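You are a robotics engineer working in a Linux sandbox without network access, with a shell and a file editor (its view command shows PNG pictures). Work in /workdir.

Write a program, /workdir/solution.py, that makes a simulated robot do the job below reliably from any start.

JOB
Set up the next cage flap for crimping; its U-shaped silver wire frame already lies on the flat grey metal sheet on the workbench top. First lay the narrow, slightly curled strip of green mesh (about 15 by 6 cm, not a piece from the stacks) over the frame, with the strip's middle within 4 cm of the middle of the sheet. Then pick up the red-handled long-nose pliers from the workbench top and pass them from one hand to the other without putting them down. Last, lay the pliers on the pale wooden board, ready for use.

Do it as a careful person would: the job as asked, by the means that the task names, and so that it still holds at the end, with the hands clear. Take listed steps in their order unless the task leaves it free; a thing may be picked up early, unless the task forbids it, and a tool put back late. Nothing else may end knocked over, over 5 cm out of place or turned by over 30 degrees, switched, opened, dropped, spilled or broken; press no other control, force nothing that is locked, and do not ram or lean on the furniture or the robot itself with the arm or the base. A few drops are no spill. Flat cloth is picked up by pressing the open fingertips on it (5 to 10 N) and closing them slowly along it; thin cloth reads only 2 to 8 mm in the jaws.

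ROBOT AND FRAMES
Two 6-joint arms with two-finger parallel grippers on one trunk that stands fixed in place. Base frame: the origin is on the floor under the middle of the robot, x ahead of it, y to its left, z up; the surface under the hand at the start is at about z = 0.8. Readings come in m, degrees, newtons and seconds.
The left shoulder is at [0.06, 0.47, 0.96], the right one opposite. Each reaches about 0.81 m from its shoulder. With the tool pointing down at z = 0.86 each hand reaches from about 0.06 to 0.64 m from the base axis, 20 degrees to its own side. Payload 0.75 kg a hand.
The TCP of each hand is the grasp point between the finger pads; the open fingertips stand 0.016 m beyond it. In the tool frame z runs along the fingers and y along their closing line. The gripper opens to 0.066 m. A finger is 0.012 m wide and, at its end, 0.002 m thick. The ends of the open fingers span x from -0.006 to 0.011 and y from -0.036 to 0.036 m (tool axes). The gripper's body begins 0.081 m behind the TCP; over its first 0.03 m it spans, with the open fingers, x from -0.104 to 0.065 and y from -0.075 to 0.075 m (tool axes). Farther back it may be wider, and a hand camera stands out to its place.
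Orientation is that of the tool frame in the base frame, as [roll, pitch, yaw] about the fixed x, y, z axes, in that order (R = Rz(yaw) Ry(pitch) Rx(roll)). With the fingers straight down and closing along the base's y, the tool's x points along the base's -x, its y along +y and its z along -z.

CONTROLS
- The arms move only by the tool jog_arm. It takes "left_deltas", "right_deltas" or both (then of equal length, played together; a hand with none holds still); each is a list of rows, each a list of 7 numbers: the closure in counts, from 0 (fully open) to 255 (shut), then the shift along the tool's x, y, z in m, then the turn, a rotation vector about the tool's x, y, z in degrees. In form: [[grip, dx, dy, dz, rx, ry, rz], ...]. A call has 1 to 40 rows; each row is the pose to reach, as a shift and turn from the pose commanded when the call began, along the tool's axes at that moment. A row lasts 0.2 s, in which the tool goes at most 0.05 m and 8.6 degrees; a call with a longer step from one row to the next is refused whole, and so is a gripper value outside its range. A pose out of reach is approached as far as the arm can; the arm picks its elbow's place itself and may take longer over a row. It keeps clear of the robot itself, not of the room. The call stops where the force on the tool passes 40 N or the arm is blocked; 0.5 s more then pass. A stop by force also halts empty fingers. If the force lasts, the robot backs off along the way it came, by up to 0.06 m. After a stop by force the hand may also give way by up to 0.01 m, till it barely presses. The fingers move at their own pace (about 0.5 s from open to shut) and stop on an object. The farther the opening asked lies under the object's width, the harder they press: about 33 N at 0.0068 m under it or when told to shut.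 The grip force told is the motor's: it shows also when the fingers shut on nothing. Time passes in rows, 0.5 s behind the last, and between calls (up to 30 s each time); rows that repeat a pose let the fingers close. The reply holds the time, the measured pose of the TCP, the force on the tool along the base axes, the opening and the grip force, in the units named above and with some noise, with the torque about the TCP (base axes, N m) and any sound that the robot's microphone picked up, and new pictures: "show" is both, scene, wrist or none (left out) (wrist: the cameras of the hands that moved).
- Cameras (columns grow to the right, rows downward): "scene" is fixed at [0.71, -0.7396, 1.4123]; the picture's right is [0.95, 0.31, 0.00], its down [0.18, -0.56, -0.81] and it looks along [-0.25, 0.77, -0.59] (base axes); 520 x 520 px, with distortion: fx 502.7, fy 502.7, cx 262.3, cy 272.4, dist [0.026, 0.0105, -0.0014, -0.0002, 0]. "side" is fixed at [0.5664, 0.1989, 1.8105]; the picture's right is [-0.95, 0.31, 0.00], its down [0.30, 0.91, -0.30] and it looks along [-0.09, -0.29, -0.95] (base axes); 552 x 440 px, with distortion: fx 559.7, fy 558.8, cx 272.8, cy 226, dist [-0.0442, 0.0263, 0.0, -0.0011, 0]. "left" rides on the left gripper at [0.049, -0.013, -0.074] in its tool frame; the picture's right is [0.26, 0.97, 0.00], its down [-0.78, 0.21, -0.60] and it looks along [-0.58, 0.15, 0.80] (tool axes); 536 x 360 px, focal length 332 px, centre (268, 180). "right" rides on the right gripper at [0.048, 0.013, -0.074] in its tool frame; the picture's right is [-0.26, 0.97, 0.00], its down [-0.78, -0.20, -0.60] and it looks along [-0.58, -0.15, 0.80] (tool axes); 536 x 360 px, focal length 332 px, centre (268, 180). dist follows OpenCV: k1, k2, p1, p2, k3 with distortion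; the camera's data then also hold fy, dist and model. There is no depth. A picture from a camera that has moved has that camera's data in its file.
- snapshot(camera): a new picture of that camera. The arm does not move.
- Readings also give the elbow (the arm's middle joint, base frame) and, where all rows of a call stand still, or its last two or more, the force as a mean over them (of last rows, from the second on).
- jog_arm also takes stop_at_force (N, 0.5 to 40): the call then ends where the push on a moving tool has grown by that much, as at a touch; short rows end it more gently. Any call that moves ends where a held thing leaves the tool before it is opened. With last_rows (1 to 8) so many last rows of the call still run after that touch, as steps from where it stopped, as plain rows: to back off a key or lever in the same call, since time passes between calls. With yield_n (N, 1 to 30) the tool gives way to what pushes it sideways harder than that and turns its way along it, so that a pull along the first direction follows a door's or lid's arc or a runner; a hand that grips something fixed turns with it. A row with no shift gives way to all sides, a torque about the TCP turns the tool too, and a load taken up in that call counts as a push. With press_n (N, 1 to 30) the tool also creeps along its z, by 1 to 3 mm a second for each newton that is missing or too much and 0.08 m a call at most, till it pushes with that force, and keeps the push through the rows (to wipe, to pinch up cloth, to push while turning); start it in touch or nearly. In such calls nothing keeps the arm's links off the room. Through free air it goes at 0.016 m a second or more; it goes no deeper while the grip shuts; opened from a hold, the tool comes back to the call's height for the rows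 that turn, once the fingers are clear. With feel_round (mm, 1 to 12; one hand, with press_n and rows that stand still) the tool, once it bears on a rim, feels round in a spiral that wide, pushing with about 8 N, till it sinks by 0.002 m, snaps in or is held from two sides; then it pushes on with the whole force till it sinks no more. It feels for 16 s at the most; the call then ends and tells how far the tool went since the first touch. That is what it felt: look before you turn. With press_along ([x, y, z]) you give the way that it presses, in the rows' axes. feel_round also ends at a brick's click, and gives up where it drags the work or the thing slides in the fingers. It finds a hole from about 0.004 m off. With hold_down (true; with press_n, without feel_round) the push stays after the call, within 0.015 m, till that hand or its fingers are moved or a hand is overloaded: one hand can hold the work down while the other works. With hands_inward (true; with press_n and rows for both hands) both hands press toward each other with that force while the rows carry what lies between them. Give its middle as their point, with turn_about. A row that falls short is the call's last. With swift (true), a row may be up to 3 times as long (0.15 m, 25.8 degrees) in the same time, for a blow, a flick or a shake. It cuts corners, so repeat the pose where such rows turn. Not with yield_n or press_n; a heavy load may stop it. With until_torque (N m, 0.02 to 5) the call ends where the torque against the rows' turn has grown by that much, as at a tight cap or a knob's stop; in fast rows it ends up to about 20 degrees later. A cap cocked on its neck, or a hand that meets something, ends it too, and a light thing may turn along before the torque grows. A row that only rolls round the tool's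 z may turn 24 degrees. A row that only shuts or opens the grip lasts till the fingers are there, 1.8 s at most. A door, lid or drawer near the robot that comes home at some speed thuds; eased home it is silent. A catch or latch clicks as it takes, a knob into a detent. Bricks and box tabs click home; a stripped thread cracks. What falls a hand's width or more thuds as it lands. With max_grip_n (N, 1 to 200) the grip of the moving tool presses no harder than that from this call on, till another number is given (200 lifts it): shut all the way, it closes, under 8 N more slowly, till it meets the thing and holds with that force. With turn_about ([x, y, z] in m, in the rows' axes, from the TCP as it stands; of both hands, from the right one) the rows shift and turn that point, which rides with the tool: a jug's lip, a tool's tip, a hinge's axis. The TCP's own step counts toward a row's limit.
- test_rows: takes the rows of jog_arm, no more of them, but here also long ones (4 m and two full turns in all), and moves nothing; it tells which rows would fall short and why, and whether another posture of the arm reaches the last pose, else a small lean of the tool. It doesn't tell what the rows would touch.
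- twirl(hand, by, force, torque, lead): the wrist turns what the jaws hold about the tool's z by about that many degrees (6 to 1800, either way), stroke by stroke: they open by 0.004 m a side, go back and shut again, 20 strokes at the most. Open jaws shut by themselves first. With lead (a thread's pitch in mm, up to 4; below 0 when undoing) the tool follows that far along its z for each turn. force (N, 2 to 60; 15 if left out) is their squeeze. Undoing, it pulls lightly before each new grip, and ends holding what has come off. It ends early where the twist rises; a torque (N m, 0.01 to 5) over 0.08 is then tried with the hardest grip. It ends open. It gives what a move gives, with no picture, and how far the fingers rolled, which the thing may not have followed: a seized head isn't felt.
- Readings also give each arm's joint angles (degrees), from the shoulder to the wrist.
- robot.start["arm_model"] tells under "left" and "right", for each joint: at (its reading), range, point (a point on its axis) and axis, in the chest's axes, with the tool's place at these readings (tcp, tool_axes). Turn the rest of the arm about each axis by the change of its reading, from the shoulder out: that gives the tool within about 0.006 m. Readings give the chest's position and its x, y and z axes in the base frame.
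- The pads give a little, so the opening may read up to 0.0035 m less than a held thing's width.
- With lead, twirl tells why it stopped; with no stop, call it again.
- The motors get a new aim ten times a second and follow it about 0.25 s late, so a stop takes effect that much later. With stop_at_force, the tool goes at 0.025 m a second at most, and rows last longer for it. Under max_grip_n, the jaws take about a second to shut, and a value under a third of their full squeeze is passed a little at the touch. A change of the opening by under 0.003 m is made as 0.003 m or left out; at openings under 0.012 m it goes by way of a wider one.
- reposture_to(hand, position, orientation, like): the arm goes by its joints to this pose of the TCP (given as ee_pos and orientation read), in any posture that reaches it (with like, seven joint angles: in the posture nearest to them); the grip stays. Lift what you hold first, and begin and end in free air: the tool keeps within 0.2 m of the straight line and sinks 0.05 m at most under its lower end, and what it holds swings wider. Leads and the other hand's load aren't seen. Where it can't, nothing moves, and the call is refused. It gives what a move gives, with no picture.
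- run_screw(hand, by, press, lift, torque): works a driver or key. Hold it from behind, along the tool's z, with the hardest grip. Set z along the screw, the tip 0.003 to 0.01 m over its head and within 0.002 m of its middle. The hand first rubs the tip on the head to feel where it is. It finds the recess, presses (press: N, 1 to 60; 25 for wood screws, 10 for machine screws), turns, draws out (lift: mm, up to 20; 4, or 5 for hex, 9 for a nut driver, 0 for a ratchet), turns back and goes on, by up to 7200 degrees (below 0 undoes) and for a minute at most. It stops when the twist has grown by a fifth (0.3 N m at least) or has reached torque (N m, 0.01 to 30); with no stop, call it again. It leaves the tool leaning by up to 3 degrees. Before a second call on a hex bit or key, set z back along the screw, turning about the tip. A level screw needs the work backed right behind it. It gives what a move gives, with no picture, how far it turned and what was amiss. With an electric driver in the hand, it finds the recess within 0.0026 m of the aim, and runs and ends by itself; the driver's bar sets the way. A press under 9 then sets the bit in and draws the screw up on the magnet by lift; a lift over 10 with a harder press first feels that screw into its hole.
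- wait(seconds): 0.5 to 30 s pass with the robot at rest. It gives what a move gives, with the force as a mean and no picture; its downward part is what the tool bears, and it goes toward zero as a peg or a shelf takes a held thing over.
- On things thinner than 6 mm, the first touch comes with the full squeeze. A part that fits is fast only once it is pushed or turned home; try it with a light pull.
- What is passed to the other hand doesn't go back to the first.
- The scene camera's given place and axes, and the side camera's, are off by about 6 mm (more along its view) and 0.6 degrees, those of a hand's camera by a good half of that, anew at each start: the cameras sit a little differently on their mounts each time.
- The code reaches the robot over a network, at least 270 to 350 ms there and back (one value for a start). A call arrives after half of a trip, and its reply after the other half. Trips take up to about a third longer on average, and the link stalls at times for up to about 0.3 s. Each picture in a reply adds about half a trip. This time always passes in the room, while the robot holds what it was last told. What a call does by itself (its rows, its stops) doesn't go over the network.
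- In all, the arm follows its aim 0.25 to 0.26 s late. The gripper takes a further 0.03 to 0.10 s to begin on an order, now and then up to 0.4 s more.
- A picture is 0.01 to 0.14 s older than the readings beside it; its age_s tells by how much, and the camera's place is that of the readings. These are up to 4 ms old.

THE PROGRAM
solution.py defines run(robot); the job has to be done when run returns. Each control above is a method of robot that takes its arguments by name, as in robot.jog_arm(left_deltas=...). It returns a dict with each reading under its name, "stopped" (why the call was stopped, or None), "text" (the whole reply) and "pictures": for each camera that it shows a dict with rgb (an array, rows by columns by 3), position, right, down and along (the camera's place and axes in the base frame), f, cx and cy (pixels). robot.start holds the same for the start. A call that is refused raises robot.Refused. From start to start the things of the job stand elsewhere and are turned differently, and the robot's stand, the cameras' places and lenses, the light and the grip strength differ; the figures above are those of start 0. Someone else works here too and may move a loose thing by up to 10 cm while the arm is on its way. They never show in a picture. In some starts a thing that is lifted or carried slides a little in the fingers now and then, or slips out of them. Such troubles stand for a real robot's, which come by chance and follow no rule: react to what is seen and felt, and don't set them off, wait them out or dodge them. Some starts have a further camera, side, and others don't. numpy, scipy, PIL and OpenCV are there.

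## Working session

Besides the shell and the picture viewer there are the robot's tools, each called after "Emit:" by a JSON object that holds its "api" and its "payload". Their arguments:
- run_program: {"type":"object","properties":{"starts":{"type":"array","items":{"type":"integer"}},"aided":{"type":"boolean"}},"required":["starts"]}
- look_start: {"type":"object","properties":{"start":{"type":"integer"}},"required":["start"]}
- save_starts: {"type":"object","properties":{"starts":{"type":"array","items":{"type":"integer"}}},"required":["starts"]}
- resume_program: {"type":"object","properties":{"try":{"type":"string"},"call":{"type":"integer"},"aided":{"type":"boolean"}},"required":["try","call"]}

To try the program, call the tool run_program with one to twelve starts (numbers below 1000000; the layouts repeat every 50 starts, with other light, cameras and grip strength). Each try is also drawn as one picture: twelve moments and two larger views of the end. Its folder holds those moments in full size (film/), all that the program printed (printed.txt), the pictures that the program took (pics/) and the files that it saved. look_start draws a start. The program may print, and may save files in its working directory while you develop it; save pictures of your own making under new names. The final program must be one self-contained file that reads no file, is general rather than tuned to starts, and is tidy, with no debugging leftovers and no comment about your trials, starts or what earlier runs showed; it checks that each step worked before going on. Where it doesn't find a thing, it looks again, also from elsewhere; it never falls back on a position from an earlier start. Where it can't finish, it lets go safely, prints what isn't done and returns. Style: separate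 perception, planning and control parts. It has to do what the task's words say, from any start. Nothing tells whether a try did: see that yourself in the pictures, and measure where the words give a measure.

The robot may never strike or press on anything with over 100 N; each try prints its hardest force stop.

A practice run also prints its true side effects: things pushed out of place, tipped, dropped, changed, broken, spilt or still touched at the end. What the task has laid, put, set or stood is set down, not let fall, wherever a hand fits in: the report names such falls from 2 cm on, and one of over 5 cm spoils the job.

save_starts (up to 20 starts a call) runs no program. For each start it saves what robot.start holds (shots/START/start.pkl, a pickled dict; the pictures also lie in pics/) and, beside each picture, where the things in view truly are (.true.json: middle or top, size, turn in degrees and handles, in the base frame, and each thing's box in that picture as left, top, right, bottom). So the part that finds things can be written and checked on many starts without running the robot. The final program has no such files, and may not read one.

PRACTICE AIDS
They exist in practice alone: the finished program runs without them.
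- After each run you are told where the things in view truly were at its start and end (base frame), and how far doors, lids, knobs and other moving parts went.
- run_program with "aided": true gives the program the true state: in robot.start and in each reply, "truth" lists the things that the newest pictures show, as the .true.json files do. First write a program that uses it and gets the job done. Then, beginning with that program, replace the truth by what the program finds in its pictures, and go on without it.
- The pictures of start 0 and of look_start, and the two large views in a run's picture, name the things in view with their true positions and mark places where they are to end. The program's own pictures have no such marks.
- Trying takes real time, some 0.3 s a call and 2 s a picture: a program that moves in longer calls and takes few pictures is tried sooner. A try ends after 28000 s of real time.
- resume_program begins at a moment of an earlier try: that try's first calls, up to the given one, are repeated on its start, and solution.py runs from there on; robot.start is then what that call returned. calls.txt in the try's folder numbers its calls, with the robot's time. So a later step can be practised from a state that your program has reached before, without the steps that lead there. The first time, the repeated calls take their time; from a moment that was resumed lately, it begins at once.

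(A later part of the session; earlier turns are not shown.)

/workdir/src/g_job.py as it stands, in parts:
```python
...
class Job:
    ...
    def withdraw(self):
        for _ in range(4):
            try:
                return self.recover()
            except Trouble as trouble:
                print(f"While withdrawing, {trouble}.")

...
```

```bash
cd /workdir; python3 - <<'E'
p='src/g_job.py'
s=open(p).read()
s=s.replace("""    except Trouble as trouble:
        print(f"Not done:""","""    except (Trouble, robot.Refused) as trouble:
        print(f"Not done:""")
open(p,'w').write(s)
E
tail -12 src/g_job.py; cat dev/log.py | head -60; dev/mk.sh
```

```text
        self.persist(lambda: self.strip_is_laid() or self.move_strip(), 4)


def run(robot):
    job = Job(robot)
    try:
        job.do()
        print("Done: the strip lies over the frame, and the pliers changed hands and lie on the board.")
    except (Trouble, robot.Refused) as trouble:
        print(f"Not done: {'; '.join(job.to_do)}. In the end {trouble}.")
    finally:
        job.withdraw()


# ---- development logging ----
import pickle,traceback
np.set_printoptions(suppress=True,linewidth=200,precision=1)
NOTES=[]
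def note(*a):
    NOTES.append(' '.join(str(x) for x in a))
class Logged:
    def __init__(s,robot):
        s._r=robot; s.start=robot.start; s.Refused=robot.Refused; s.log=[('start',{},robot.start)]
    def __getattr__(s,name):
        def f(**kw):
            r=getattr(s._r,name)(**kw); s.log.append((name,kw,r))
            odd=[l for l in r['text'].split('\n') if l!='taken' and not l.startswith(('left_','right_','time_s','chest','left joints allow','right joints allow'))]
            if odd: note('   !',len(s.log)-1,name,odd)
            return r
        return f
    def save(s): pickle.dump(s.log,open('log.pkl','wb'))
def fmt(x):
    if isinstance(x,Pose): return f'({x.p[0]:.3f},{x.p[1]:.3f},{x.p[2]:.3f} y{x.yaw:.0f} t{np.degrees(np.arccos(min(1,abs(x.R[2,2])))):.0f})'
    if isinstance(x,Grip): return f"[{x.hand[0]} {'END' if x.site==END else 'NECK' if x.site==NECK else (round(float(x.site.u),3),x.site.v)} t{x.tilt} k{x.skew} s{x.swing:.0f}]"
    if isinstance(x,Move): return f'Move {x.cost:.1f} {fmt(x.grip)} {fmt(x.goal)}'
    if isinstance(x,Arm): return x.hand[0]
    if isinstance(x,(float,np.floating)): return f'{x:.4g}'
    if isinstance(x,tuple): return '<'+' '.join(fmt(y) for y in x)+'>'
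    if isinstance(x,list): return f'[{len(x)}]'
    if isinstance(x,(Shot,Sight,np.ndarray,dict)): return '.'
    return str(x)
LOG=[None]
def spy(cls,name,extra=None):
    f=getattr(cls,name)
    def g(self,*a,**k):
        try: r=f(self,*a,**k)
        except Trouble as e:
            note(len(LOG[0].log)-1,name,*map(fmt,a),'RAISED',e); raise
        note(len(LOG[0].log)-1,name,*map(fmt,a),'->',fmt(r),extra(self,*a) if extra else ''); return r
    setattr(cls,name,g)
def _e(arm,pose):
    h=arm.pose; return f"err {pose.R.T@(h.p-pose.p)*1e3} dz {(h.p-pose.p)[2]*1e3:.1f} {np.linalg.norm(rotvec(h.R@pose.R.T)):.1f} F {arm.rig.reply[arm.hand+'_ft_force']} e{arm.angles[2]:.0f} p{arm.angles[4]:.0f}"
spy(Arm,'trace',lambda s,p,*a:_e(s,p[-1])); spy(Arm,'swing',lambda s,p,*a:_e(s,p)); spy(Arm,'squeeze',lambda s,*a:f'w{s.width*1e3:.1f} z{s.pose.p[2]*1e3:.1f}')
spy(Pattern,'search',lambda s,*a:s.cue.__name__)
for n in ('strip_move','meeting'): spy(Planner,n)
for n in ('last_look','choose_hand','measure_strip','measure_pliers','held_pliers','has_moved','strip_is_laid','pliers_are_laid','set_down','search_everywhere'): spy(Job,n)
_ho=handles_overlap
def handles_overlap(*a):
    r=_ho(*a); note(len(LOG[0].log)-1,'overlap',f'{r:.2f}'); return r
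_run=run
def run(robot):
    robot=LOG[0]=Logged(robot)
    try: _run(robot)
    except Exception: print(traceback.format_exc()[-900:])
    finally:
        robot.save(); open('notes.txt','w').write('\n'.join(NOTES)+'\n')
```

Emit:
{"api": "run_program", "payload": {"starts": [818,819,820,821,823,824,825,826,827,828]}}

```text
start 818: the program ran to its end; ended at 254 s after 114 calls; force stops 0; side effects: none; picture: runs/080_start818/film.png
truly, at the start (base frame, m): curled fifteen by six centimetre mesh panel middle [0.385, -0.009, 0.807], turned -8.0 degrees; zinc sheet middle [0.46, -0.18, 0.801], turned -90.0 degrees; long-nose pliers middle [0.588, 0.042, 0.807], turned 81.0 degrees; cage base board middle [0.345, 0.26, 0.807], turned 96.0 degrees; wire frame middle [0.501, -0.159, 0.803], turned -90.0 degrees; long-nose pliers handle middle [0.561, 0.025, 0.807], turned to 0.0 degrees (shut 0.0, open 30.0)
truly, at the end (base frame, m): curled fifteen by six centimetre mesh panel middle [0.452, -0.17, 0.81], turned 180.0 degrees; zinc sheet middle [0.46, -0.18, 0.801], turned -90.0 degrees; long-nose pliers middle [0.357, 0.26, 0.822], turned 97.0 degrees; cage base board middle [0.345, 0.26, 0.807], turned 96.0 degrees; long-nose pliers handle middle [0.335, 0.237, 0.822], turned to 1.6 degrees (shut 0.0, open 30.0); wire frame middle [0.501, -0.159, 0.803], turned -90.0 degrees; bottle cap middle [0.639, -0.381, 0.995], turned -70.0 degrees
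truly, parts that move: long-nose pliers handle turns from 0 (shut) to 30 (open) degrees: 0 at the start, 0 to 1.6 on the way, 1.6 at the end
Done: the strip lies over the frame, and the pliers changed hands and lie on the board.

start 819: the program ran to its end; ended at 275 s after 119 calls; force stops 0; side effects: none; picture: runs/080_start819/film.png
truly, at the start (base frame, m): curled fifteen by six centimetre mesh panel middle [0.348, -0.027, 0.807], turned 163.0 degrees; zinc sheet middle [0.41, -0.23, 0.801], turned -90.0 degrees; long-nose pliers middle [0.699, 0.015, 0.807], turned -151.0 degrees; cage base board middle [0.38, 0.15, 0.807], turned 0.0 degrees; wire frame middle [0.451, -0.209, 0.803], turned -90.0 degrees; bottle cap middle [0.589, -0.431, 0.995], turned -70.0 degrees; water bottle middle [0.589, -0.431, 0.899], turned -70.0 degrees; finished mesh flap middle [0.597, 0.294, 0.822], turned 138.0 degrees; finished mesh flap middle [0.596, 0.302, 0.829], turned 138.0 degrees; finished mesh flap middle [0.601, 0.296, 0.825], turned 137.0 degrees; finished mesh flap middle [0.594, 0.294, 0.812], turned 136.0 degrees; finished mesh flap middle [0.59, 0.3, 0.815], turned 135.0 degrees; finished mesh flap middle [0.597, 0.306, 0.832], turned 134.0 degrees; finished mesh flap middle [0.602, 0.304, 0.836], turned 139.0 degrees; finished mesh flap middle [0.592, 0.296, 0.808], turned 137.0 degrees; pail lid middle [0.857, -0.247, 0.988], turned -78.0 degrees
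truly, at the end (base frame, m): curled fifteen by six centimetre mesh panel middle [0.402, -0.219, 0.81], turned -1.0 degrees; zinc sheet middle [0.41, -0.23, 0.801], turned -90.0 degrees; long-nose pliers middle [0.381, 0.141, 0.822], turned -2.0 degrees; cage base board middle [0.38, 0.152, 0.807], turned 0.0 degrees; wire frame middle [0.451, -0.209, 0.803], turned -90.0 degrees; long-nose pliers handle middle [0.362, 0.165, 0.822], turned to 0.7 degrees (shut 0.0, open 30.0); bottle cap middle [0.589, -0.431, 0.995], turned -70.0 degrees; water bottle middle [0.589, -0.431, 0.899], turned -70.0 degrees
truly, parts that move: row of wire tips turns from 0 (shut) to 120 (open) degrees: -0 at the start, -0 to -0 on the way, -0 at the end; row of wire tips turns from 0 (shut) to 120 (open) degrees: -0 at the start, -0 to -0 on the way, -0 at the end; row of wire tips turns from 0 (shut) to 120 (open) degrees: -0 at the start, -0 to -0 on the way, -0 at the end; long-nose pliers handle turns from 0 (shut) to 30 (open) degrees: 0 at the start, 0 to 0.8 on the way, 0.7 at the end; row of wire tips turns from 0 (shut) to 120 (open) degrees: -0 at the start, -0 to -0 on the way, -0 at the end; row of wire tips turns from 0 (shut) to 120 (open) degrees: -0 at the start, -0 to -0 on the way, -0 at the end; row of wire tips turns from 0 (shut) to 120 (open) degrees: 0 at the start, 0 to 0 on the way, 0 at the end; row of wire tips turns from 0 (shut) to 120 (open) degrees: -0 at the start, -0 to -0 on the way, -0 at the end
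Done: the strip lies over the frame, and the pliers changed hands and lie on the board.

start 820: the program ran to its end; ended at 231 s after 106 calls; force stops 0; side effects: none; picture: runs/080_start820/film.png
truly, at the start (base frame, m): curled fifteen by six centimetre mesh panel middle [0.355, 0.005, 0.807], turned 96.0 degrees; zinc sheet middle [0.41, -0.18, 0.801], turned -90.0 degrees; long-nose pliers middle [0.637, -0.041, 0.807], turned 9.0 degrees; cage base board middle [0.38, 0.2, 0.807], turned 0.0 degrees; wire frame middle [0.451, -0.159, 0.803], turned -90.0 degrees; long-nose pliers handle middle [0.612, -0.021, 0.807], turned to 0.0 degrees (shut 0.0, open 30.0); bottle cap middle [0.589, -0.381, 0.995], turned -70.0 degrees
truly, at the end (base frame, m): curled fifteen by six centimetre mesh panel middle [0.402, -0.17, 0.81], turned 0.0 degrees; zinc sheet middle [0.41, -0.18, 0.801], turned -90.0 degrees; long-nose pliers middle [0.382, 0.206, 0.822], turned -180.0 degrees; cage base board middle [0.38, 0.201, 0.807], turned 0.0 degrees; bottle cap middle [0.589, -0.381, 0.995], turned -70.0 degrees; wire frame middle [0.452, -0.159, 0.803], turned -90.0 degrees; long-nose pliers handle middle [0.403, 0.182, 0.822], turned to 0.5 degrees (shut 0.0, open 30.0); water bottle middle [0.589, -0.381, 0.899], turned -70.0 degrees
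truly, parts that move: long-nose pliers handle turns from 0 (shut) to 30 (open) degrees: 0 at the start, 0 to 0.5 on the way, 0.5 at the end; row of wire ends turns from 0 (shut) to 100 (open) degrees: -0 at the start, -0 to -0 on the way, -0 at the end; row of wire tips turns from 0 (shut) to 120 (open) degrees: -0 at the start, -0 to -0 on the way, -0 at the end; row of wire tips turns from 0 (shut) to 120 (open) degrees: -0 at the start, -0 to -0 on the way, -0 at the end; row of wire tips turns from 0 (shut) to 120 (open) degrees: -0 at the start, -0 to -0 on the way, -0 at the end; row of wire tips turns from 0 (shut) to 120 (open) degrees: -0 at the start, -0 to -0 on the way, -0 at the end; row of wire tips turns from 0 (shut) to 120 (open) degrees: -0 at the start, -0 to -0 on the way, -0 at the end; row of wire tips turns from 0 (shut) to 120 (open) degrees: 0 at the start, 0 to 0 on the way, 0 at the end
Done: the strip lies over the frame, and the pliers changed hands and lie on the board.

start 821: the program ran to its end; ended at 229 s after 106 calls; force stops 0; side effects: none; picture: runs/080_start821/film.png
truly, at the start (base frame, m): curled fifteen by six centimetre mesh panel middle [0.37, 0.043, 0.807], turned 94.0 degrees; zinc sheet middle [0.41, -0.18, 0.801], turned -90.0 degrees; long-nose pliers middle [0.537, -0.015, 0.807], turned 25.0 degrees; cage base board middle [0.38, 0.2, 0.807], turned 0.0 degrees; wire frame middle [0.451, -0.159, 0.803], turned -90.0 degrees; long-nose pliers handle middle [0.508, -0.002, 0.807], turned to 0.0 degrees (shut 0.0, open 30.0); bottle cap middle [0.589, -0.381, 0.995], turned -70.0 degrees; finished mesh flap middle [0.598, 0.344, 0.822], turned 138.0 degrees; water bottle middle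 [0.589, -0.381, 0.899], turned -70.0 degrees; finished mesh flap middle [0.597, 0.352, 0.829], turned 138.0 degrees; finished mesh flap middle [0.601, 0.346, 0.825], turned 137.0 degrees; finished mesh flap middle [0.594, 0.343, 0.812], turned 136.0 degrees; finished mesh flap middle [0.602, 0.354, 0.836], turned 139.0 degrees; finished mesh flap middle [0.59, 0.349, 0.815], turned 135.0 degrees; finished mesh flap middle [0.597, 0.356, 0.832], turned 134.0 degrees; finished mesh flap middle [0.592, 0.345, 0.808], turned 137.0 degrees
truly, at the end (base frame, m): curled fifteen by six centimetre mesh panel middle [0.4, -0.167, 0.81], turned 0.0 degrees; zinc sheet middle [0.41, -0.18, 0.801], turned -90.0 degrees; long-nose pliers middle [0.384, 0.207, 0.822], turned 179.0 degrees; cage base board middle [0.38, 0.2, 0.807], turned 0.0 degrees; bottle cap middle [0.589, -0.381, 0.995], turned -70.0 degrees; long-nose pliers handle middle [0.404, 0.184, 0.822], turned to 0.0 degrees (shut 0.0, open 30.0); wire frame middle [0.451, -0.159, 0.803], turned -90.0 degrees; water bottle middle [0.589, -0.381, 0.899], turned -70.0 degrees
truly, parts that move: long-nose pliers handle turns from 0 (shut) to 30 (open) degrees: 0 at the start, 0 to 0.9 on the way, 0 at the end; row of wire ends turns from 0 (shut) to 100 (open) degrees: -0 at the start, -0 to -0 on the way, -0 at the end; row of wire tips turns from 0 (shut) to 120 (open) degrees: -0 at the start, -0 to -0 on the way, -0 at the end; row of wire tips turns from 0 (shut) to 120 (open) degrees: -0 at the start, -0 to -0 on the way, -0 at the end; row of wire tips turns from 0 (shut) to 120 (open) degrees: -0 at the start, -0 to -0 on the way, -0 at the end
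Done: the strip lies over the frame, and the pliers changed hands and lie on the board.

start 823: the program ran to its end; ended at 257 s after 123 calls; force stops 0; side effects: none; picture: runs/080_start823/film.png
truly, at the start (base frame, m): curled fifteen by six centimetre mesh panel middle [0.26, -0.053, 0.807], turned 93.0 degrees; zinc sheet middle [0.41, -0.23, 0.801], turned -90.0 degrees; long-nose pliers middle [0.674, -0.052, 0.807], turned -172.0 degrees; cage base board middle [0.318, 0.159, 0.807], turned 86.0 degrees; wire frame middle [0.451, -0.209, 0.803], turned -90.0 degrees; bottle cap middle [0.589, -0.431, 0.995], turned -70.0 degrees; water bottle middle [0.589, -0.431, 0.899], turned -70.0 degrees; long-nose pliers handle middle [0.697, -0.072, 0.807], turned to 0.0 degrees (shut 0.0, open 30.0)
truly, at the end (base frame, m): curled fifteen by six centimetre mesh panel middle [0.398, -0.22, 0.81], turned -1.0 degrees; zinc sheet middle [0.41, -0.23, 0.801], turned -90.0 degrees; long-nose pliers middle [0.309, 0.157, 0.822], turned -92.0 degrees; cage base board middle [0.318, 0.159, 0.807], turned 86.0 degrees; long-nose pliers handle middle [0.333, 0.177, 0.822], turned to 0.3 degrees (shut 0.0, open 30.0); wire frame middle [0.451, -0.209, 0.803], turned -90.0 degrees; bottle cap middle [0.589, -0.431, 0.995], turned -70.0 degrees; water bottle middle [0.589, -0.431, 0.899], turned -70.0 degrees
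truly, parts that move: long-nose pliers handle turns from 0 (shut) to 30 (open) degrees: 0 at the start, 0 to 0.5 on the way, 0.3 at the end; row of wire tips turns from 0 (shut) to 120 (open) degrees: -0 at the start, -0 to -0 on the way, -0 at the end; row of wire ends turns from 0 (shut) to 100 (open) degrees: 0 at the start, 0 to 0 on the way, -0 at the end; row of wire tips turns from 0 (shut) to 120 (open) degrees: -0 at the start, -0 to -0 on the way, -0 at the end; row of wire tips turns from 0 (shut) to 120 (open) degrees: -0 at the start, -0 to -0 on the way, -0 at the end; row of wire tips turns from 0 (shut) to 120 (open) degrees: -0 at the start, -0 to -0 on the way, -0 at the end; row of wire tips turns from 0 (shut) to 120 (open) degrees: -0 at the start, -0 to -0 on the way, -0 at the end; row of wire tips turns from 0 (shut) to 120 (open) degrees: -0 at the start, -0 to -0 on the way, -0 at the end
Done: the strip lies over the frame, and the pliers changed hands and lie on the board.

start 824: the program ran to its end; ended at 304 s after 130 calls; force stops 0; side effects: none; picture: runs/080_start824/film.png
truly, at the start (base frame, m): curled fifteen by six centimetre mesh panel middle [0.324, -0.07, 0.807], turned -144.0 degrees; zinc sheet middle [0.41, -0.23, 0.801], turned -90.0 degrees; long-nose pliers middle [0.65, -0.002, 0.807], turned -83.0 degrees; cage base board middle [0.347, 0.191, 0.807], turned -97.0 degrees; wire frame middle [0.451, -0.209, 0.803], turned -90.0 degrees; bottle cap middle [0.589, -0.431, 0.995], turned -70.0 degrees; long-nose pliers handle middle [0.671, 0.021, 0.807], turned to 0.0 degrees (shut 0.0, open 30.0); water bottle middle [0.589, -0.431, 0.899], turned -70.0 degrees; mesh square middle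 [0.741, 0.133, 0.848], turned -90.0 degrees; mesh square middle [0.742, 0.133, 0.846], turned -90.0 degrees; mesh square middle [0.742, 0.133, 0.844], turned -90.0 degrees; mesh square middle [0.742, 0.133, 0.842], turned -90.0 degrees; spike stand middle [0.726, 0.133, 0.867], turned -90.0 degrees; mesh square middle [0.743, 0.133, 0.84], turned -90.0 degrees; mesh square middle [0.742, 0.133, 0.838], turned -91.0 degrees; mesh square middle [0.743, 0.132, 0.836], turned -91.0 degrees
truly, at the end (base frame, m): curled fifteen by six centimetre mesh panel middle [0.4, -0.217, 0.81], turned 180.0 degrees; zinc sheet middle [0.41, -0.23, 0.801], turned -90.0 degrees; long-nose pliers middle [0.337, 0.193, 0.822], turned -95.0 degrees; cage base board middle [0.344, 0.191, 0.807], turned -96.0 degrees; long-nose pliers handle middle [0.363, 0.211, 0.822], turned to 0.7 degrees (shut 0.0, open 30.0); wire frame middle [0.451, -0.209, 0.803], turned -90.0 degrees; bottle cap middle [0.589, -0.431, 0.995], turned -70.0 degrees; water bottle middle [0.589, -0.431, 0.899], turned -70.0 degrees
truly, parts that move: long-nose pliers handle turns from 0 (shut) to 30 (open) degrees: 0 at the start, 0 to 0.7 on the way, 0.7 at the end; row of wire tips turns from 0 (shut) to 120 (open) degrees: -0 at the start, -0 to -0 on the way, -0 at the end; row of wire tips turns from 0 (shut) to 120 (open) degrees: -0 at the start, -0 to -0 on the way, -0 at the end; row of wire ends turns from 0 (shut) to 100 (open) degrees: -0 at the start, -0 to -0 on the way, -0 at the end; row of wire tips turns from 0 (shut) to 120 (open) degrees: -0 at the start, -0 to -0 on the way, -0 at the end; row of wire tips turns from 0 (shut) to 120 (open) degrees: -0 at the start, -0 to -0 on the way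, -0 at the end; row of wire tips turns from 0 (shut) to 120 (open) degrees: -0 at the start, -0 to -0 on the way, -0 at the end; row of wire tips turns from 0 (shut) to 120 (open) degrees: -0 at the start, -0 to -0 on the way, -0 at the end
Done: the strip lies over the frame, and the pliers changed hands and lie on the board.

start 825: the program ran to its end; ended at 221 s after 99 calls; force stops 0; side effects: none; picture: runs/080_start825/film.png
truly, at the start (base frame, m): curled fifteen by six centimetre mesh panel middle [0.356, -0.063, 0.807], turned 61.0 degrees; zinc sheet middle [0.41, -0.28, 0.801], turned -90.0 degrees; long-nose pliers middle [0.568, -0.052, 0.807], turned 163.0 degrees; cage base board middle [0.38, 0.1, 0.807], turned 0.0 degrees; wire frame middle [0.451, -0.259, 0.803], turned -90.0 degrees; long-nose pliers handle middle [0.581, -0.081, 0.807], turned to 0.0 degrees (shut 0.0, open 30.0); bottle cap middle [0.589, -0.481, 0.995], turned -70.0 degrees; finished mesh flap middle [0.598, 0.244, 0.822], turned 138.0 degrees; finished mesh flap middle [0.597, 0.252, 0.829], turned 138.0 degrees; finished mesh flap middle [0.601, 0.246, 0.825], turned 137.0 degrees; finished mesh flap middle [0.594, 0.243, 0.812], turned 136.0 degrees; finished mesh flap middle [0.59, 0.249, 0.815], turned 135.0 degrees; finished mesh flap middle [0.597, 0.256, 0.832], turned 134.0 degrees; finished mesh flap middle [0.602, 0.254, 0.836], turned 139.0 degrees; mesh square middle [0.741, 0.083, 0.848], turned -90.0 degrees; finished mesh flap middle [0.592, 0.245, 0.808], turned 137.0 degrees
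truly, at the end (base frame, m): curled fifteen by six centimetre mesh panel middle [0.408, -0.269, 0.81], turned -1.0 degrees; zinc sheet middle [0.41, -0.28, 0.801], turned -90.0 degrees; long-nose pliers middle [0.382, 0.093, 0.822], turned -1.0 degrees; cage base board middle [0.38, 0.1, 0.807], turned 0.0 degrees; wire frame middle [0.451, -0.259, 0.803], turned -90.0 degrees; bottle cap middle [0.589, -0.481, 0.995], turned -70.0 degrees; long-nose pliers handle middle [0.361, 0.116, 0.822], turned to 0.5 degrees (shut 0.0, open 30.0); water bottle middle [0.589, -0.481, 0.899], turned -70.0 degrees
truly, parts that move: long-nose pliers handle turns from 0 (shut) to 30 (open) degrees: 0 at the start, 0 to 0.5 on the way, 0.5 at the end; row of wire tips turns from 0 (shut) to 120 (open) degrees: -0 at the start, -0 to -0 on the way, 0 at the end; row of wire tips turns from 0 (shut) to 120 (open) degrees: -0 at the start, -0 to -0 on the way, -0 at the end; row of wire tips turns from 0 (shut) to 120 (open) degrees: -0 at the start, -0 to -0 on the way, -0 at the end; row of wire tips turns from 0 (shut) to 120 (open) degrees: -0 at the start, -0 to -0 on the way, -0 at the end; row of wire tips turns from 0 (shut) to 120 (open) degrees: -0 at the start, -0 to -0 on the way, -0 at the end; row of wire tips turns from 0 (shut) to 120 (open) degrees: -0 at the start, -0 to -0 on the way, -0 at the end; row of wire tips turns from 0 (shut) to 120 (open) degrees: -0 at the start, -0 to -0 on the way, -0 at the end
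Done: the strip lies over the frame, and the pliers changed hands and lie on the board.

start 826: the program ran to its end; ended at 237 s after 104 calls; force stops 0; side effects: none; picture: runs/080_start826/film.png
truly, at the start (base frame, m): curled fifteen by six centimetre mesh panel middle [0.363, 0.023, 0.807], turned -76.0 degrees; zinc sheet middle [0.41, -0.18, 0.801], turned -90.0 degrees; long-nose pliers middle [0.523, 0.049, 0.807], turned 11.0 degrees; cage base board middle [0.309, 0.287, 0.807], turned -70.0 degrees; wire frame middle [0.451, -0.159, 0.803], turned -90.0 degrees; long-nose pliers handle middle [0.498, 0.068, 0.807], turned to 0.0 degrees (shut 0.0, open 30.0); finished mesh flap middle [0.597, 0.344, 0.822], turned 138.0 degrees; finished mesh flap middle [0.596, 0.352, 0.829], turned 138.0 degrees; finished mesh flap middle [0.601, 0.346, 0.825], turned 137.0 degrees; finished mesh flap middle [0.594, 0.344, 0.812], turned 136.0 degrees; finished mesh flap middle [0.59, 0.35, 0.815], turned 135.0 degrees; finished mesh flap middle [0.602, 0.354, 0.836], turned 139.0 degrees; finished mesh flap middle [0.597, 0.356, 0.832], turned 134.0 degrees; bottle cap middle [0.589, -0.381, 0.995], turned -70.0 degrees; finished mesh flap middle [0.592, 0.346, 0.808], turned 137.0 degrees; finished mesh flap middle [0.591, 0.348, 0.802], turned 131.0 degrees
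truly, at the end (base frame, m): curled fifteen by six centimetre mesh panel middle [0.407, -0.171, 0.81], turned 180.0 degrees; zinc sheet middle [0.41, -0.18, 0.801], turned -90.0 degrees; long-nose pliers middle [0.332, 0.291, 0.822], turned 97.0 degrees; cage base board middle [0.31, 0.287, 0.807], turned -70.0 degrees; long-nose pliers handle middle [0.31, 0.268, 0.822], turned to 2.1 degrees (shut 0.0, open 30.0); bottle cap middle [0.589, -0.381, 0.995], turned -70.0 degrees; wire frame middle [0.451, -0.159, 0.803], turned -90.0 degrees; water bottle middle [0.589, -0.381, 0.899], turned -70.0 degrees
truly, parts that move: long-nose pliers handle turns from 0 (shut) to 30 (open) degrees: 0 at the start, 0 to 2.1 on the way, 2.1 at the end; row of wire tips turns from 0 (shut) to 120 (open) degrees: -0 at the start, -0 to -0 on the way, -0 at the end; row of wire tips turns from 0 (shut) to 120 (open) degrees: -0 at the start, -0 to -0 on the way, -0 at the end; row of wire tips turns from 0 (shut) to 120 (open) degrees: -0 at the start, -0 to -0 on the way, -0 at the end; row of wire tips turns from 0 (shut) to 120 (open) degrees: -0 at the start, -0 to -0 on the way, -0 at the end
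Done: the strip lies over the frame, and the pliers changed hands and lie on the board.

start 827: the program ran to its end; ended at 228 s after 102 calls; force stops 0; side effects: none; picture: runs/080_start827/film.png
truly, at the start (base frame, m): curled fifteen by six centimetre mesh panel middle [0.432, -0.048, 0.807], turned 38.0 degrees; zinc sheet middle [0.46, -0.23, 0.801], turned -90.0 degrees; long-nose pliers middle [0.62, -0.05, 0.807], turned -122.0 degrees; cage base board middle [0.43, 0.15, 0.807], turned 0.0 degrees; wire frame middle [0.501, -0.209, 0.803], turned -90.0 degrees; water bottle middle [0.639, -0.431, 0.899], turned -70.0 degrees; long-nose pliers handle middle [0.65, -0.044, 0.807], turned to 0.0 degrees (shut 0.0, open 30.0)
truly, at the end (base frame, m): curled fifteen by six centimetre mesh panel middle [0.455, -0.219, 0.81], turned 0.0 degrees; zinc sheet middle [0.46, -0.23, 0.801], turned -90.0 degrees; long-nose pliers middle [0.433, 0.142, 0.822], turned 0.0 degrees; cage base board middle [0.43, 0.149, 0.807], turned 0.0 degrees; wire frame middle [0.501, -0.209, 0.803], turned -90.0 degrees; long-nose pliers handle middle [0.413, 0.166, 0.822], turned to 0.6 degrees (shut 0.0, open 30.0)
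truly, parts that move: long-nose pliers handle turns from 0 (shut) to 30 (open) degrees: 0 at the start, 0 to 0.6 on the way, 0.6 at the end
Done: the strip lies over the frame, and the pliers changed hands and lie on the board.

start 828: the program ran to its end; ended at 264 s after 116 calls; force stops 0; side effects: none; picture: runs/080_start828/film.png
truly, at the start (base frame, m): curled fifteen by six centimetre mesh panel middle [0.29, -0.032, 0.807], turned -14.0 degrees; zinc sheet middle [0.41, -0.23, 0.801], turned -90.0 degrees; long-nose pliers middle [0.673, -0.063, 0.807], turned -179.0 degrees; cage base board middle [0.38, 0.15, 0.807], turned 0.0 degrees; wire frame middle [0.451, -0.209, 0.803], turned -90.0 degrees; water bottle middle [0.589, -0.431, 0.899], turned -70.0 degrees; long-nose pliers handle middle [0.694, -0.086, 0.807], turned to 0.0 degrees (shut 0.0, open 30.0)
truly, at the end (base frame, m): curled fifteen by six centimetre mesh panel middle [0.397, -0.219, 0.81], turned 179.0 degrees; zinc sheet middle [0.41, -0.23, 0.801], turned -90.0 degrees; long-nose pliers middle [0.382, 0.137, 0.822], turned 0.0 degrees; cage base board middle [0.38, 0.151, 0.807], turned 0.0 degrees; wire frame middle [0.451, -0.208, 0.803], turned -90.0 degrees; long-nose pliers handle middle [0.361, 0.161, 0.822], turned to 0.3 degrees (shut 0.0, open 30.0); water bottle middle [0.589, -0.431, 0.899], turned -70.0 degrees
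truly, parts that move: long-nose pliers handle turns from 0 (shut) to 30 (open) degrees: 0 at the start, 0 to 0.3 on the way, 0.3 at the end; row of wire ends turns from 0 (shut) to 100 (open) degrees: 0 at the start, 0 to 0 on the way, 0 at the end; row of wire tips turns from 0 (shut) to 120 (open) degrees: -0 at the start, -0 to -0 on the way, -0 at the end; row of wire tips turns from 0 (shut) to 120 (open) degrees: -0 at the start, -0 to -0 on the way, -0 at the end; row of wire tips turns from 0 (shut) to 120 (open) degrees: -0 at the start, -0 to -0 on the way, -0 at the end; row of wire tips turns from 0 (shut) to 120 (open) degrees: -0 at the start, -0 to -0 on the way, -0 at the end; row of wire tips turns from 0 (shut) to 120 (open) degrees: -0 at the start, -0 to -0 on the way, -0 at the end; row of wire tips turns from 0 (shut) to 120 (open) degrees: -0 at the start, -0 to -0 on the way, -0 at the end
Done: the strip lies over the frame, and the pliers changed hands and lie on the board.
```

View /workdir/runs/080_start826/film.png

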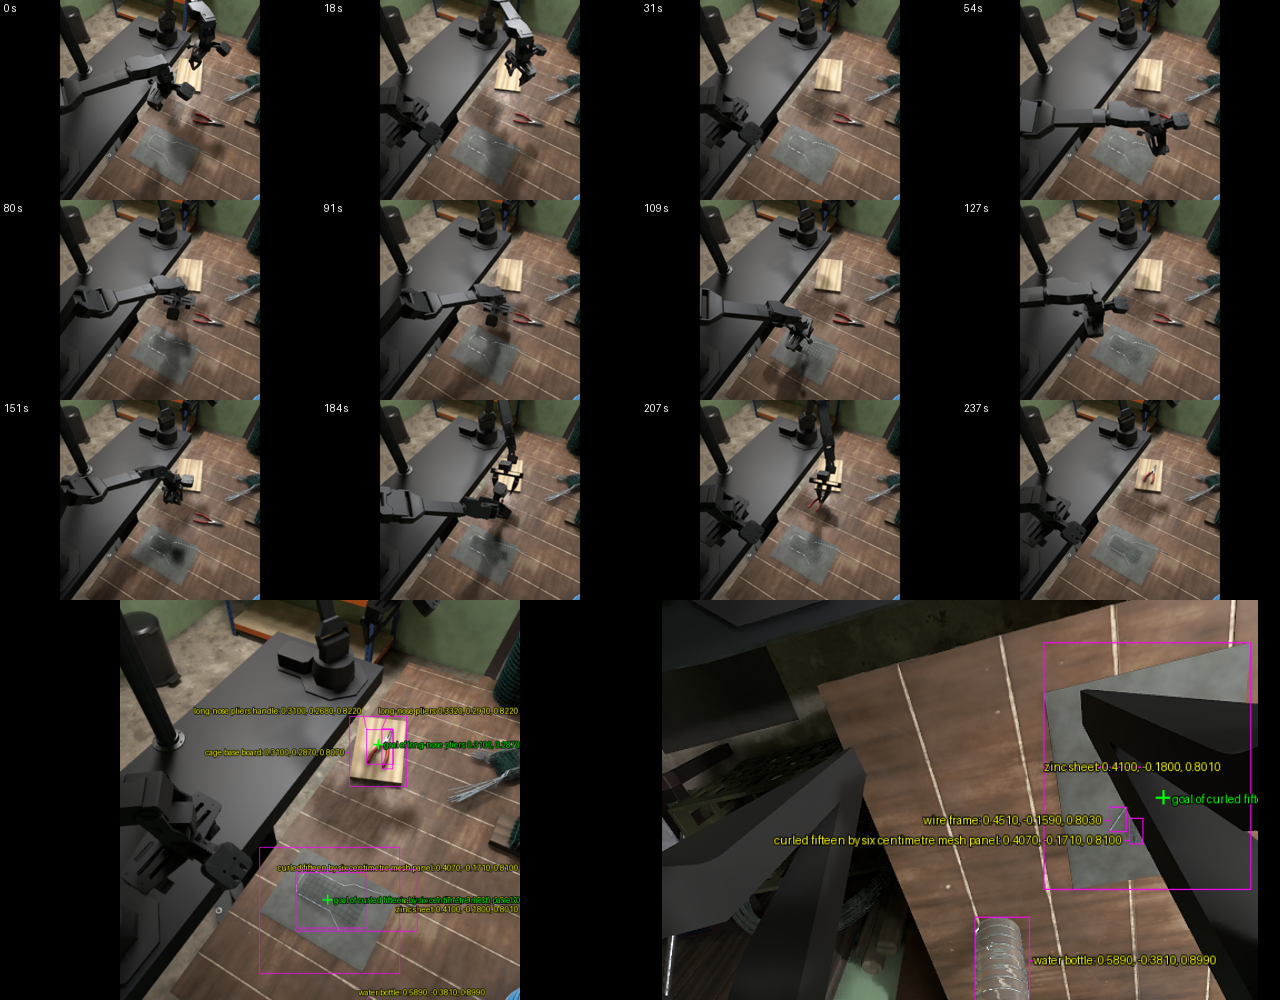

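```bash
cd /workdir; cat src/d_see.py
```

```text
# ======================================================================================
# Perception: the things on the bench
# ======================================================================================

BENCH_AREA = ((0.16, 0.92), (-0.50, 0.50))
MAP_STEP = 0.0045
WOOD_TONE = np.array([0.24, 0.0, -0.21], np.float32)
CUBE = np.array(list(itertools.product((-1.0, 1.0), repeat=3)))
FINGER = np.array([[x, y, 0.017] for x in (-0.004, 0.010) for y in (0.0, 0.004)]
                  + [[x, y, -0.05] for x in (-0.018, 0.027) for y in (0.0, 0.035)])
GRIPPER = np.array([[x, y, z] for x, y, z in [(-0.104, 0.03, -0.10), (-0.09, 0.03, -0.14), (0.077, 0.035, -0.10),
                                              (0.06, 0.035, -0.14), (0.025, 0.075, -0.08), (-0.025, 0.075, -0.08),
                                              (0.03, 0.06, -0.05), (-0.02, 0.06, -0.05)] for y in (y, -y)])


def fingers(tool, opening):
    return [tool.apply((FINGER + [0, opening / 2, 0]) * [1, side, 1]) for side in (1, -1)]


def arm_parts(calibration, hand, angles, opening):
    """Sets of points whose hulls together cover an arm."""
    tool = calibration.tool(hand, angles)
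    shoulder, elbow, wrist = calibration.models[hand].chain(angles)[2][[1, 2, 4]]
    spine = np.vstack([np.linspace(shoulder, elbow, 5), np.linspace(elbow, wrist, 5), tool.apply([[0, 0, -0.13]])])
    return fingers(tool, opening) + [tool.apply(GRIPPER)] + [point + 0.045 * CUBE for point in spine]


class Sight(View):
    """A view that knows which of its pixels the robot itself covers, its colours balanced by the bench's wood."""

    def __init__(self, picture, pose, parts, usual_balance=None):
        super().__init__(picture, pose)
        self.tones = np.log(cv2.GaussianBlur(self.rgb.astype(np.float32), (0, 0), 0.6) + 8)
        self.clear = np.ones(self.rgb.shape[:2], np.float32)
        for part in parts:
            if np.all((part - self.pose.p) @ self.pose.R[:, 2] > 0.005):
                cv2.fillConvexPoly(self.clear, cv2.convexHull(self.project(part).round().astype(np.int32)), 0)
        self.clear = cv2.erode(self.clear, np.ones((5, 5)), borderValue=0)
        self.balance = self.wood_balance()
        if usual_balance is not None and np.ptp(self.balance - usual_balance) > 0.05:
            self.balance = usual_balance
        self.tones += self.balance

    def wood_balance(self):
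        """What to add to the tones so that the bench gets the tone of wood."""
        grid = bench_grid((0.3, 0.8), (-0.4, 0.4), 0.01)
        tones = self.sample(self.tones, grid)
        wood = tones[(self.sample(self.clear, grid) > 0.99) & (wood_cue(tones) > 0.5)]
        if len(wood) <= 50:
            return np.full(3, -np.median(self.tones[..., 1]))
        return WOOD_TONE - np.median(wood[yellowness(wood) < np.percentile(yellowness(wood), 20) + 0.06], axis=0)


def ramp(values, zero, one):
    return np.clip((values - zero) / (one - zero), 0, 1)


def warmth(tones):
    return tones[..., 0] - tones[..., 1]


def yellowness(tones):
    return tones[..., 1] - tones[..., 2] - warmth(tones)


def wood_cue(tones):
    return ramp(warmth(tones), 0.10, 0.18) * ramp(warmth(tones), 0.7, 0.5)


def sheet_cue(tones):
    return ramp(np.abs(warmth(tones) + 0.02), 0.17, 0.11) * ramp(tones[..., 1], -1.3, -0.9)


def board_cue(tones):
    """Wood of a yellower hue than the bench's, or so bright that it looks white."""
    yellow = ramp(yellowness(tones), 0.0, 0.05) * ramp(warmth(tones), 0.02, 0.06) * ramp(tones[..., 1], -0.6, -0.3)
    white = ramp(np.abs(warmth(tones) - 0.01), 0.1, 0.06) * ramp(tones[..., 1], 0.15, 0.4)
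    return np.maximum(yellow, white)


def red_cue(tones):
    """Red, also where a sheen turns it toward purple."""
    blueness = np.minimum(tones[..., 2] - tones[..., 1] + 0.2, 0.6)
    return ramp(np.minimum(warmth(tones) + blueness, 4 * warmth(tones)), 0.45, 0.75)


def wire_cue(tones):
    """Thin lines that are both greener and darker than what lies round them."""
    kernel = np.ones((5, 5), np.uint8)
    greener = cv2.morphologyEx(warmth(tones), cv2.MORPH_BLACKHAT, kernel)
    darker = cv2.morphologyEx(tones[..., 0], cv2.MORPH_BLACKHAT, kernel)
    return np.clip(np.minimum(4 * greener, 3 * darker), 0, 1)


def mesh_cue(tones):
    """Wires close together, with the bench or the sheet showing through."""
    return ramp(cv2.blur(wire_cue(tones), (9, 9)), 0.04, 0.12) * ramp(cv2.blur(warmth(tones), (9, 9)), -0.25, -0.15)


def silver_cue(tones):
    """Thin lines that are brighter than what lies round them and, unlike the seams, not warm."""
    brighter = cv2.morphologyEx(tones[..., 2], cv2.MORPH_TOPHAT, np.ones((5, 5), np.uint8))
    return ramp(brighter, 0.1, 0.3) * ramp(tones[..., 0] - tones[..., 2], 0.15, 0.05)


def evidence(sights, cue, grid):
    """The cue on a grid, from -1 to 1 and mostly by the sharpest sights; 0 where none sees."""
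    total, weight = 0.0, 1e-9
    for sight in sights:
        offset = (grid - sight.pose.p).astype(np.float32)
        sharpness = sight.focal[0] ** 2 * 1e-6 * np.abs(offset[..., 2]) / np.sum(offset ** 2, axis=-1) ** 1.5
        share = (sight.sample(sight.clear, grid) > 0.99) * sharpness ** 2
        total = total + share * (2 * cue(sight.sample(sight.tones, grid)) - 1)
        weight = weight + share
    return (total / weight).astype(np.float32)


@dataclass(frozen=True)
class Pattern:
    """How a thing looks from above: its cue shows at the inner points and not at the outer ones."""
    cue: object
    height: float
    inner: np.ndarray
    outer: np.ndarray
    enough: float
    period: float = 180.0
    arch: float = 0.0

    def kernel(self, turn, step, half):
        kernel = np.zeros((2 * half + 1, 2 * half + 1), np.float32)
        for points, weight in ((self.inner, 0.5), (self.outer, -0.5)):
            cells = np.round(points @ rot([0, 0, turn])[:2, :2].T / step).astype(int) + half
            np.add.at(kernel, tuple(cells.T), weight / len(points))
        return kernel

    def match(self, sights, frame, reach, step, turns):
        """The best pose within reach of a frame and at these turns from it, and its score (1 at best)."""
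        half = int(np.linalg.norm(self.outer, axis=1).max() / step) + 2
        spans = np.round(np.broadcast_to(reach, 2) / step).astype(int)
        u, v = step * np.mgrid[-half - spans[0]:half + spans[0] + 1, -half - spans[1]:half + spans[1] + 1]
        surface = np.stack([u, v, -self.arch * np.minimum((2 * u / STRIP_SIZE[0]) ** 2, 1.0)], axis=-1)
        image = cv2.GaussianBlur(evidence(sights, self.cue, frame.apply(surface)), (0, 0), 0.8)
        found = []
        for turn in turns:
            scores = cv2.matchTemplate(image, self.kernel(turn, step, half), cv2.TM_CCORR)
            _, score, _, (column, row) = cv2.minMaxLoc(scores)
            found.append((score, turn, *((row, column) - spans) * step))
        score, turn, du, dv = max(found)
        return frame @ flat_pose(du, dv, 0.0, turn), score

    def search(self, sights, near=None, reach=0.15):
        """The best pose on the whole bench, or within reach of a place, and its score."""
        if near is None:
            near, reach = np.mean(BENCH_AREA, axis=1), np.ptp(BENCH_AREA, axis=1) / 2
        frame = flat_pose(near[0], near[1], BENCH_Z + self.height, 0.0)
        pose, _ = self.match(sights, frame, reach, 0.0015, np.arange(0.0, self.period, 7.5))
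        return self.match(sights, pose, 0.012, 0.0015, np.arange(-6.0, 6.1, 1.0))


def lattice(us, vs):
    return np.array(list(itertools.product(us, vs)))


def block(size, spacing=0.002):
    """Points that fill a rectangle about the origin."""
    return lattice(*(np.linspace(-side / 2, side / 2, int(side / spacing) + 1) for side in size))


def slab_pattern(cue, height, size, rim, enough):
    around = block(size + 2 * rim)
    return Pattern(cue, height, block(size - 0.002), around[np.any(np.abs(around) > size / 2 + 0.001, axis=1)], enough)


def grid_pattern():
    """The strip wire by wire: the cue shows on the wires, and neither between nor beside them."""
    long_wires, cross_wires = MESH_PITCH * np.arange(-2, 3), MESH_PITCH * np.arange(-5.5, 6)
    along, across = np.arange(-0.071, 0.072, 0.001), np.arange(-0.029, 0.030, 0.001)
    gaps = np.r_[MESH_PITCH * np.arange(-2.5, 3), -3 * MESH_PITCH, 3 * MESH_PITCH]
    return Pattern(wire_cue, 0.0133, np.vstack([lattice(along, long_wires), lattice(cross_wires, across)]),
                   np.vstack([lattice(along, gaps), lattice(MESH_PITCH * np.r_[-6.5, -6:7, 6.5], across)]),
                   0.1, arch=0.0127)


def handle_balls(hinge=0.0):
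    """Balls that make up the two red handles, in the pliers' frame; the second swings on the hinge."""
    u = np.linspace(HANDLE[0, 0], HANDLE[-1, 0], 36)
    v, radii = (np.interp(-u, -HANDLE[:, 0], HANDLE[:, k]) for k in (1, 2))
    fixed = np.c_[u, v, 0 * u]
    return np.vstack([fixed, fixed * [1, -1, 1] @ rot([0, 0, -hinge]).T]), np.r_[radii, radii]


def handles_pattern():
    centres, radii = handle_balls()
    points = block((0.24, 0.08), 0.001)
    gap = np.min(np.linalg.norm(points[:, None] - centres[:, :2], axis=2) - radii, axis=1)
    return Pattern(red_cue, PLIERS_HEIGHT, points[gap < 0], points[(gap > 0.002) & (gap < 0.012)], 0.35, 360.0)


SHEET_SIZE = np.array([0.25, 0.185])
BOARD_SIZE, BOARD_HEIGHT = np.array([0.24, 0.14]), 0.015
STRIP_SIZE, MESH_PITCH = np.array([0.146, 0.061]), 0.0127
PLIERS_HEIGHT, HANDLE_FLATNESS = 0.007, 0.72
HANDLE = np.array([[-0.0307, -0.0118, 0.0053], [-0.038, -0.0143, 0.0045], [-0.056, -0.0188, 0.0050],
                   [-0.073, -0.0207, 0.0049], [-0.0955, -0.0203, 0.0042]])
HANDLES_MIDDLE = np.array([-0.06, 0.0, 0.0])
SHEET = slab_pattern(sheet_cue, 0.002, SHEET_SIZE, 0.02, 0.5)
BOARD = slab_pattern(board_cue, BOARD_HEIGHT, BOARD_SIZE, 0.02, 0.45)
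STRIP = slab_pattern(mesh_cue, 0.009, STRIP_SIZE, 0.02, 0.4)
STRIP_WIRES = grid_pattern()
PLIERS = handles_pattern()
PATTERNS = {"sheet": SHEET, "board": BOARD, "strip": STRIP, "pliers": PLIERS}


def fit_strip(sight, guess, reach):
    """The strip's pose from its wires, near a guess; None if they aren't there."""
    pose, score = STRIP_WIRES.match([sight], guess, reach, 0.001, np.arange(-5.0, 5.1, 1.0))
    if score < STRIP_WIRES.enough:
        return None
    return STRIP_WIRES.match([sight], pose, 0.002, 0.0006, np.arange(-1.0, 1.1, 0.5))[0]


def frame_middle(sight, sheet):
    """The middle of the silver wire that lies on the sheet, in the sheet's frame."""
    grid = bench_grid(*np.outer(SHEET_SIZE / 2 - 0.01, [-1, 1]), 0.001, 0.001)
    wire = grid[evidence([sight], silver_cue, sheet.apply(grid)) > 0.5]
    if len(wire) < 100:
        raise Trouble("the wire frame did not show on the sheet")
    return wire.mean(axis=0)


def red_contours(sight):
    """Outlines of what is red, closed over streaks of sheen."""
    red = ((red_cue(sight.tones) > 0.5) & (sight.clear > 0)).astype(np.uint8)
    contours = cv2.findContours(cv2.morphologyEx(red, cv2.MORPH_CLOSE, np.ones((7, 7))),
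                                cv2.RETR_EXTERNAL, cv2.CHAIN_APPROX_NONE)[0]
    return [line for line in contours if len(line) > 15]


def red_patches(sight):
    """A mask of what is red, together with the sheen that it encloses."""
    return cv2.drawContours(np.zeros_like(sight.clear), red_contours(sight), -1, 1.0, cv2.FILLED)


def red_outline(sight):
    """Rays along the outlines of red patches, but for where the robot or the picture's edge cuts them."""
    pixels = np.vstack([np.zeros((0, 2), int)] + [line[:, 0] for line in red_contours(sight)])
    pixels = pixels[cv2.erode(sight.clear, np.ones((5, 5)))[pixels[:, 1], pixels[:, 0]] > 0]
    return sight.rays(pixels.astype(float)) if len(pixels) else np.zeros((0, 3))


def outline_misses(pose, hinge, sight, rays):
    """By how much rays pass outside the handles, and how far along them that is."""
    centres, radii = handle_balls(hinge)
    squash = np.array([1.0, 1.0, HANDLE_FLATNESS])
    to_centres = centres - pose.inverse().apply(sight.pose.p) * squash
    directions = rays @ pose.R * squash
    along = directions @ to_centres.T / np.linalg.norm(directions, axis=1, keepdims=True)
    misses = np.sqrt(np.maximum(np.sum(to_centres ** 2, axis=1) - along ** 2, 1e-12)) - radii
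    return misses.min(axis=1), np.linalg.norm(to_centres, axis=1).mean()


def redness(pose, hinge, sights):
    """Of the handles' points that these sights should show, the share that is red."""
    points = pose.apply(handle_balls(hinge)[0])[None]
    seen = np.array([sight.sample(sight.clear, points)[0] > 0.99 for sight in sights])
    red = np.array([sight.sample(red_patches(sight), points)[0] > 0.5 for sight in sights])
    return (seen & red).sum() / max(seen.sum(), 20)


def fit_pliers(sights, guess, shift_spread, turn_spread):
    """The pliers' pose from the handles' outlines, near a guess with this spread; None if they aren't there."""
    spread = np.r_[np.broadcast_to(shift_spread, 3), np.broadcast_to(turn_spread, 3), 2.0]
    outlines = [(sight, red_outline(sight)) for sight in sights]
    middle = guess.apply(HANDLES_MIDDLE)

    def unpack(state):
        change = state * spread
        turn = rot(change[3:6])
        return Pose(middle + change[:3] + turn @ (guess.p - middle), turn @ guess.R), change[6]

    def residuals(state, chosen, slack):
        parts = [state]
        for sight, rays in chosen:
            misses, distance = outline_misses(*unpack(state), sight, rays)
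            misses = misses / np.hypot(slack, distance / sight.focal[0])
            parts.append(0.5 * np.sign(misses) * np.sqrt(np.log1p(misses ** 2)))
        return np.concatenate(parts)

    state = np.zeros(7)
    for slack, gate in ((0.006, 0.03), (0.002, 0.012), (0.0004, 0.005)):
        near = [(sight, rays[outline_misses(*unpack(state), sight, rays)[0] < gate]) for sight, rays in outlines]
        chosen = [(sight, rays[::len(rays) // 150 + 1]) for sight, rays in near if len(rays) > 20]
        state = least_squares(residuals, state, args=(chosen, slack), max_nfev=20).x
    pose, hinge = unpack(state)
    return pose if redness(pose, hinge, sights) > 0.6 else None


def handles_overlap(before, after, pliers):
    """How well the red handles coincide in two sights of the hand that holds them, from 0 to 1."""
    hull = before.project(pliers.apply((handle_balls()[0][:, None] + 0.012 * CUBE).reshape(-1, 3)))
    around = cv2.fillConvexPoly(np.zeros_like(before.clear), cv2.convexHull(hull.astype(np.int32)), 1) > 0
    one, other = ((red_cue(sight.tones) > 0.5) & around for sight in (before, after))
    return (one & other).sum() / max((one | other).sum(), 1)


def covers(pose, size, points):
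    """How far inside a level rectangle each point is; below zero for those outside."""
    return np.min(size / 2 - np.abs(pose.inverse().apply(points)[..., :2]), axis=-1)


def clutter_heights(sights, things):
    """A map of what else stands on the bench: wires count as low, and all that isn't wood as tall."""
    grid = bench_grid(*BENCH_AREA, MAP_STEP / 3, BENCH_Z + 0.003)
    wires = cv2.dilate((evidence(sights, silver_cue, grid) > -0.3).astype(np.uint8), np.ones((3, 3)))
    tall = cv2.blur(evidence(sights, wood_cue, grid), (11, 11)) < -0.01
    heights = np.where(tall, 0.25, 0.004 * wires)
    for name, size in (("sheet", SHEET_SIZE), ("board", BOARD_SIZE), ("strip", STRIP_SIZE), ("pliers", (0.2, 0.06))):
        own = covers(things[name], np.array(size), grid) > -0.025
        heights[own] = 0.004 * wires[own] if name == "sheet" else 0.0
    heights[grid[..., 0] < things["sheet"].p[0] - SHEET_SIZE[0] / 2] = 0.0
    return heights[::3, ::3]
```

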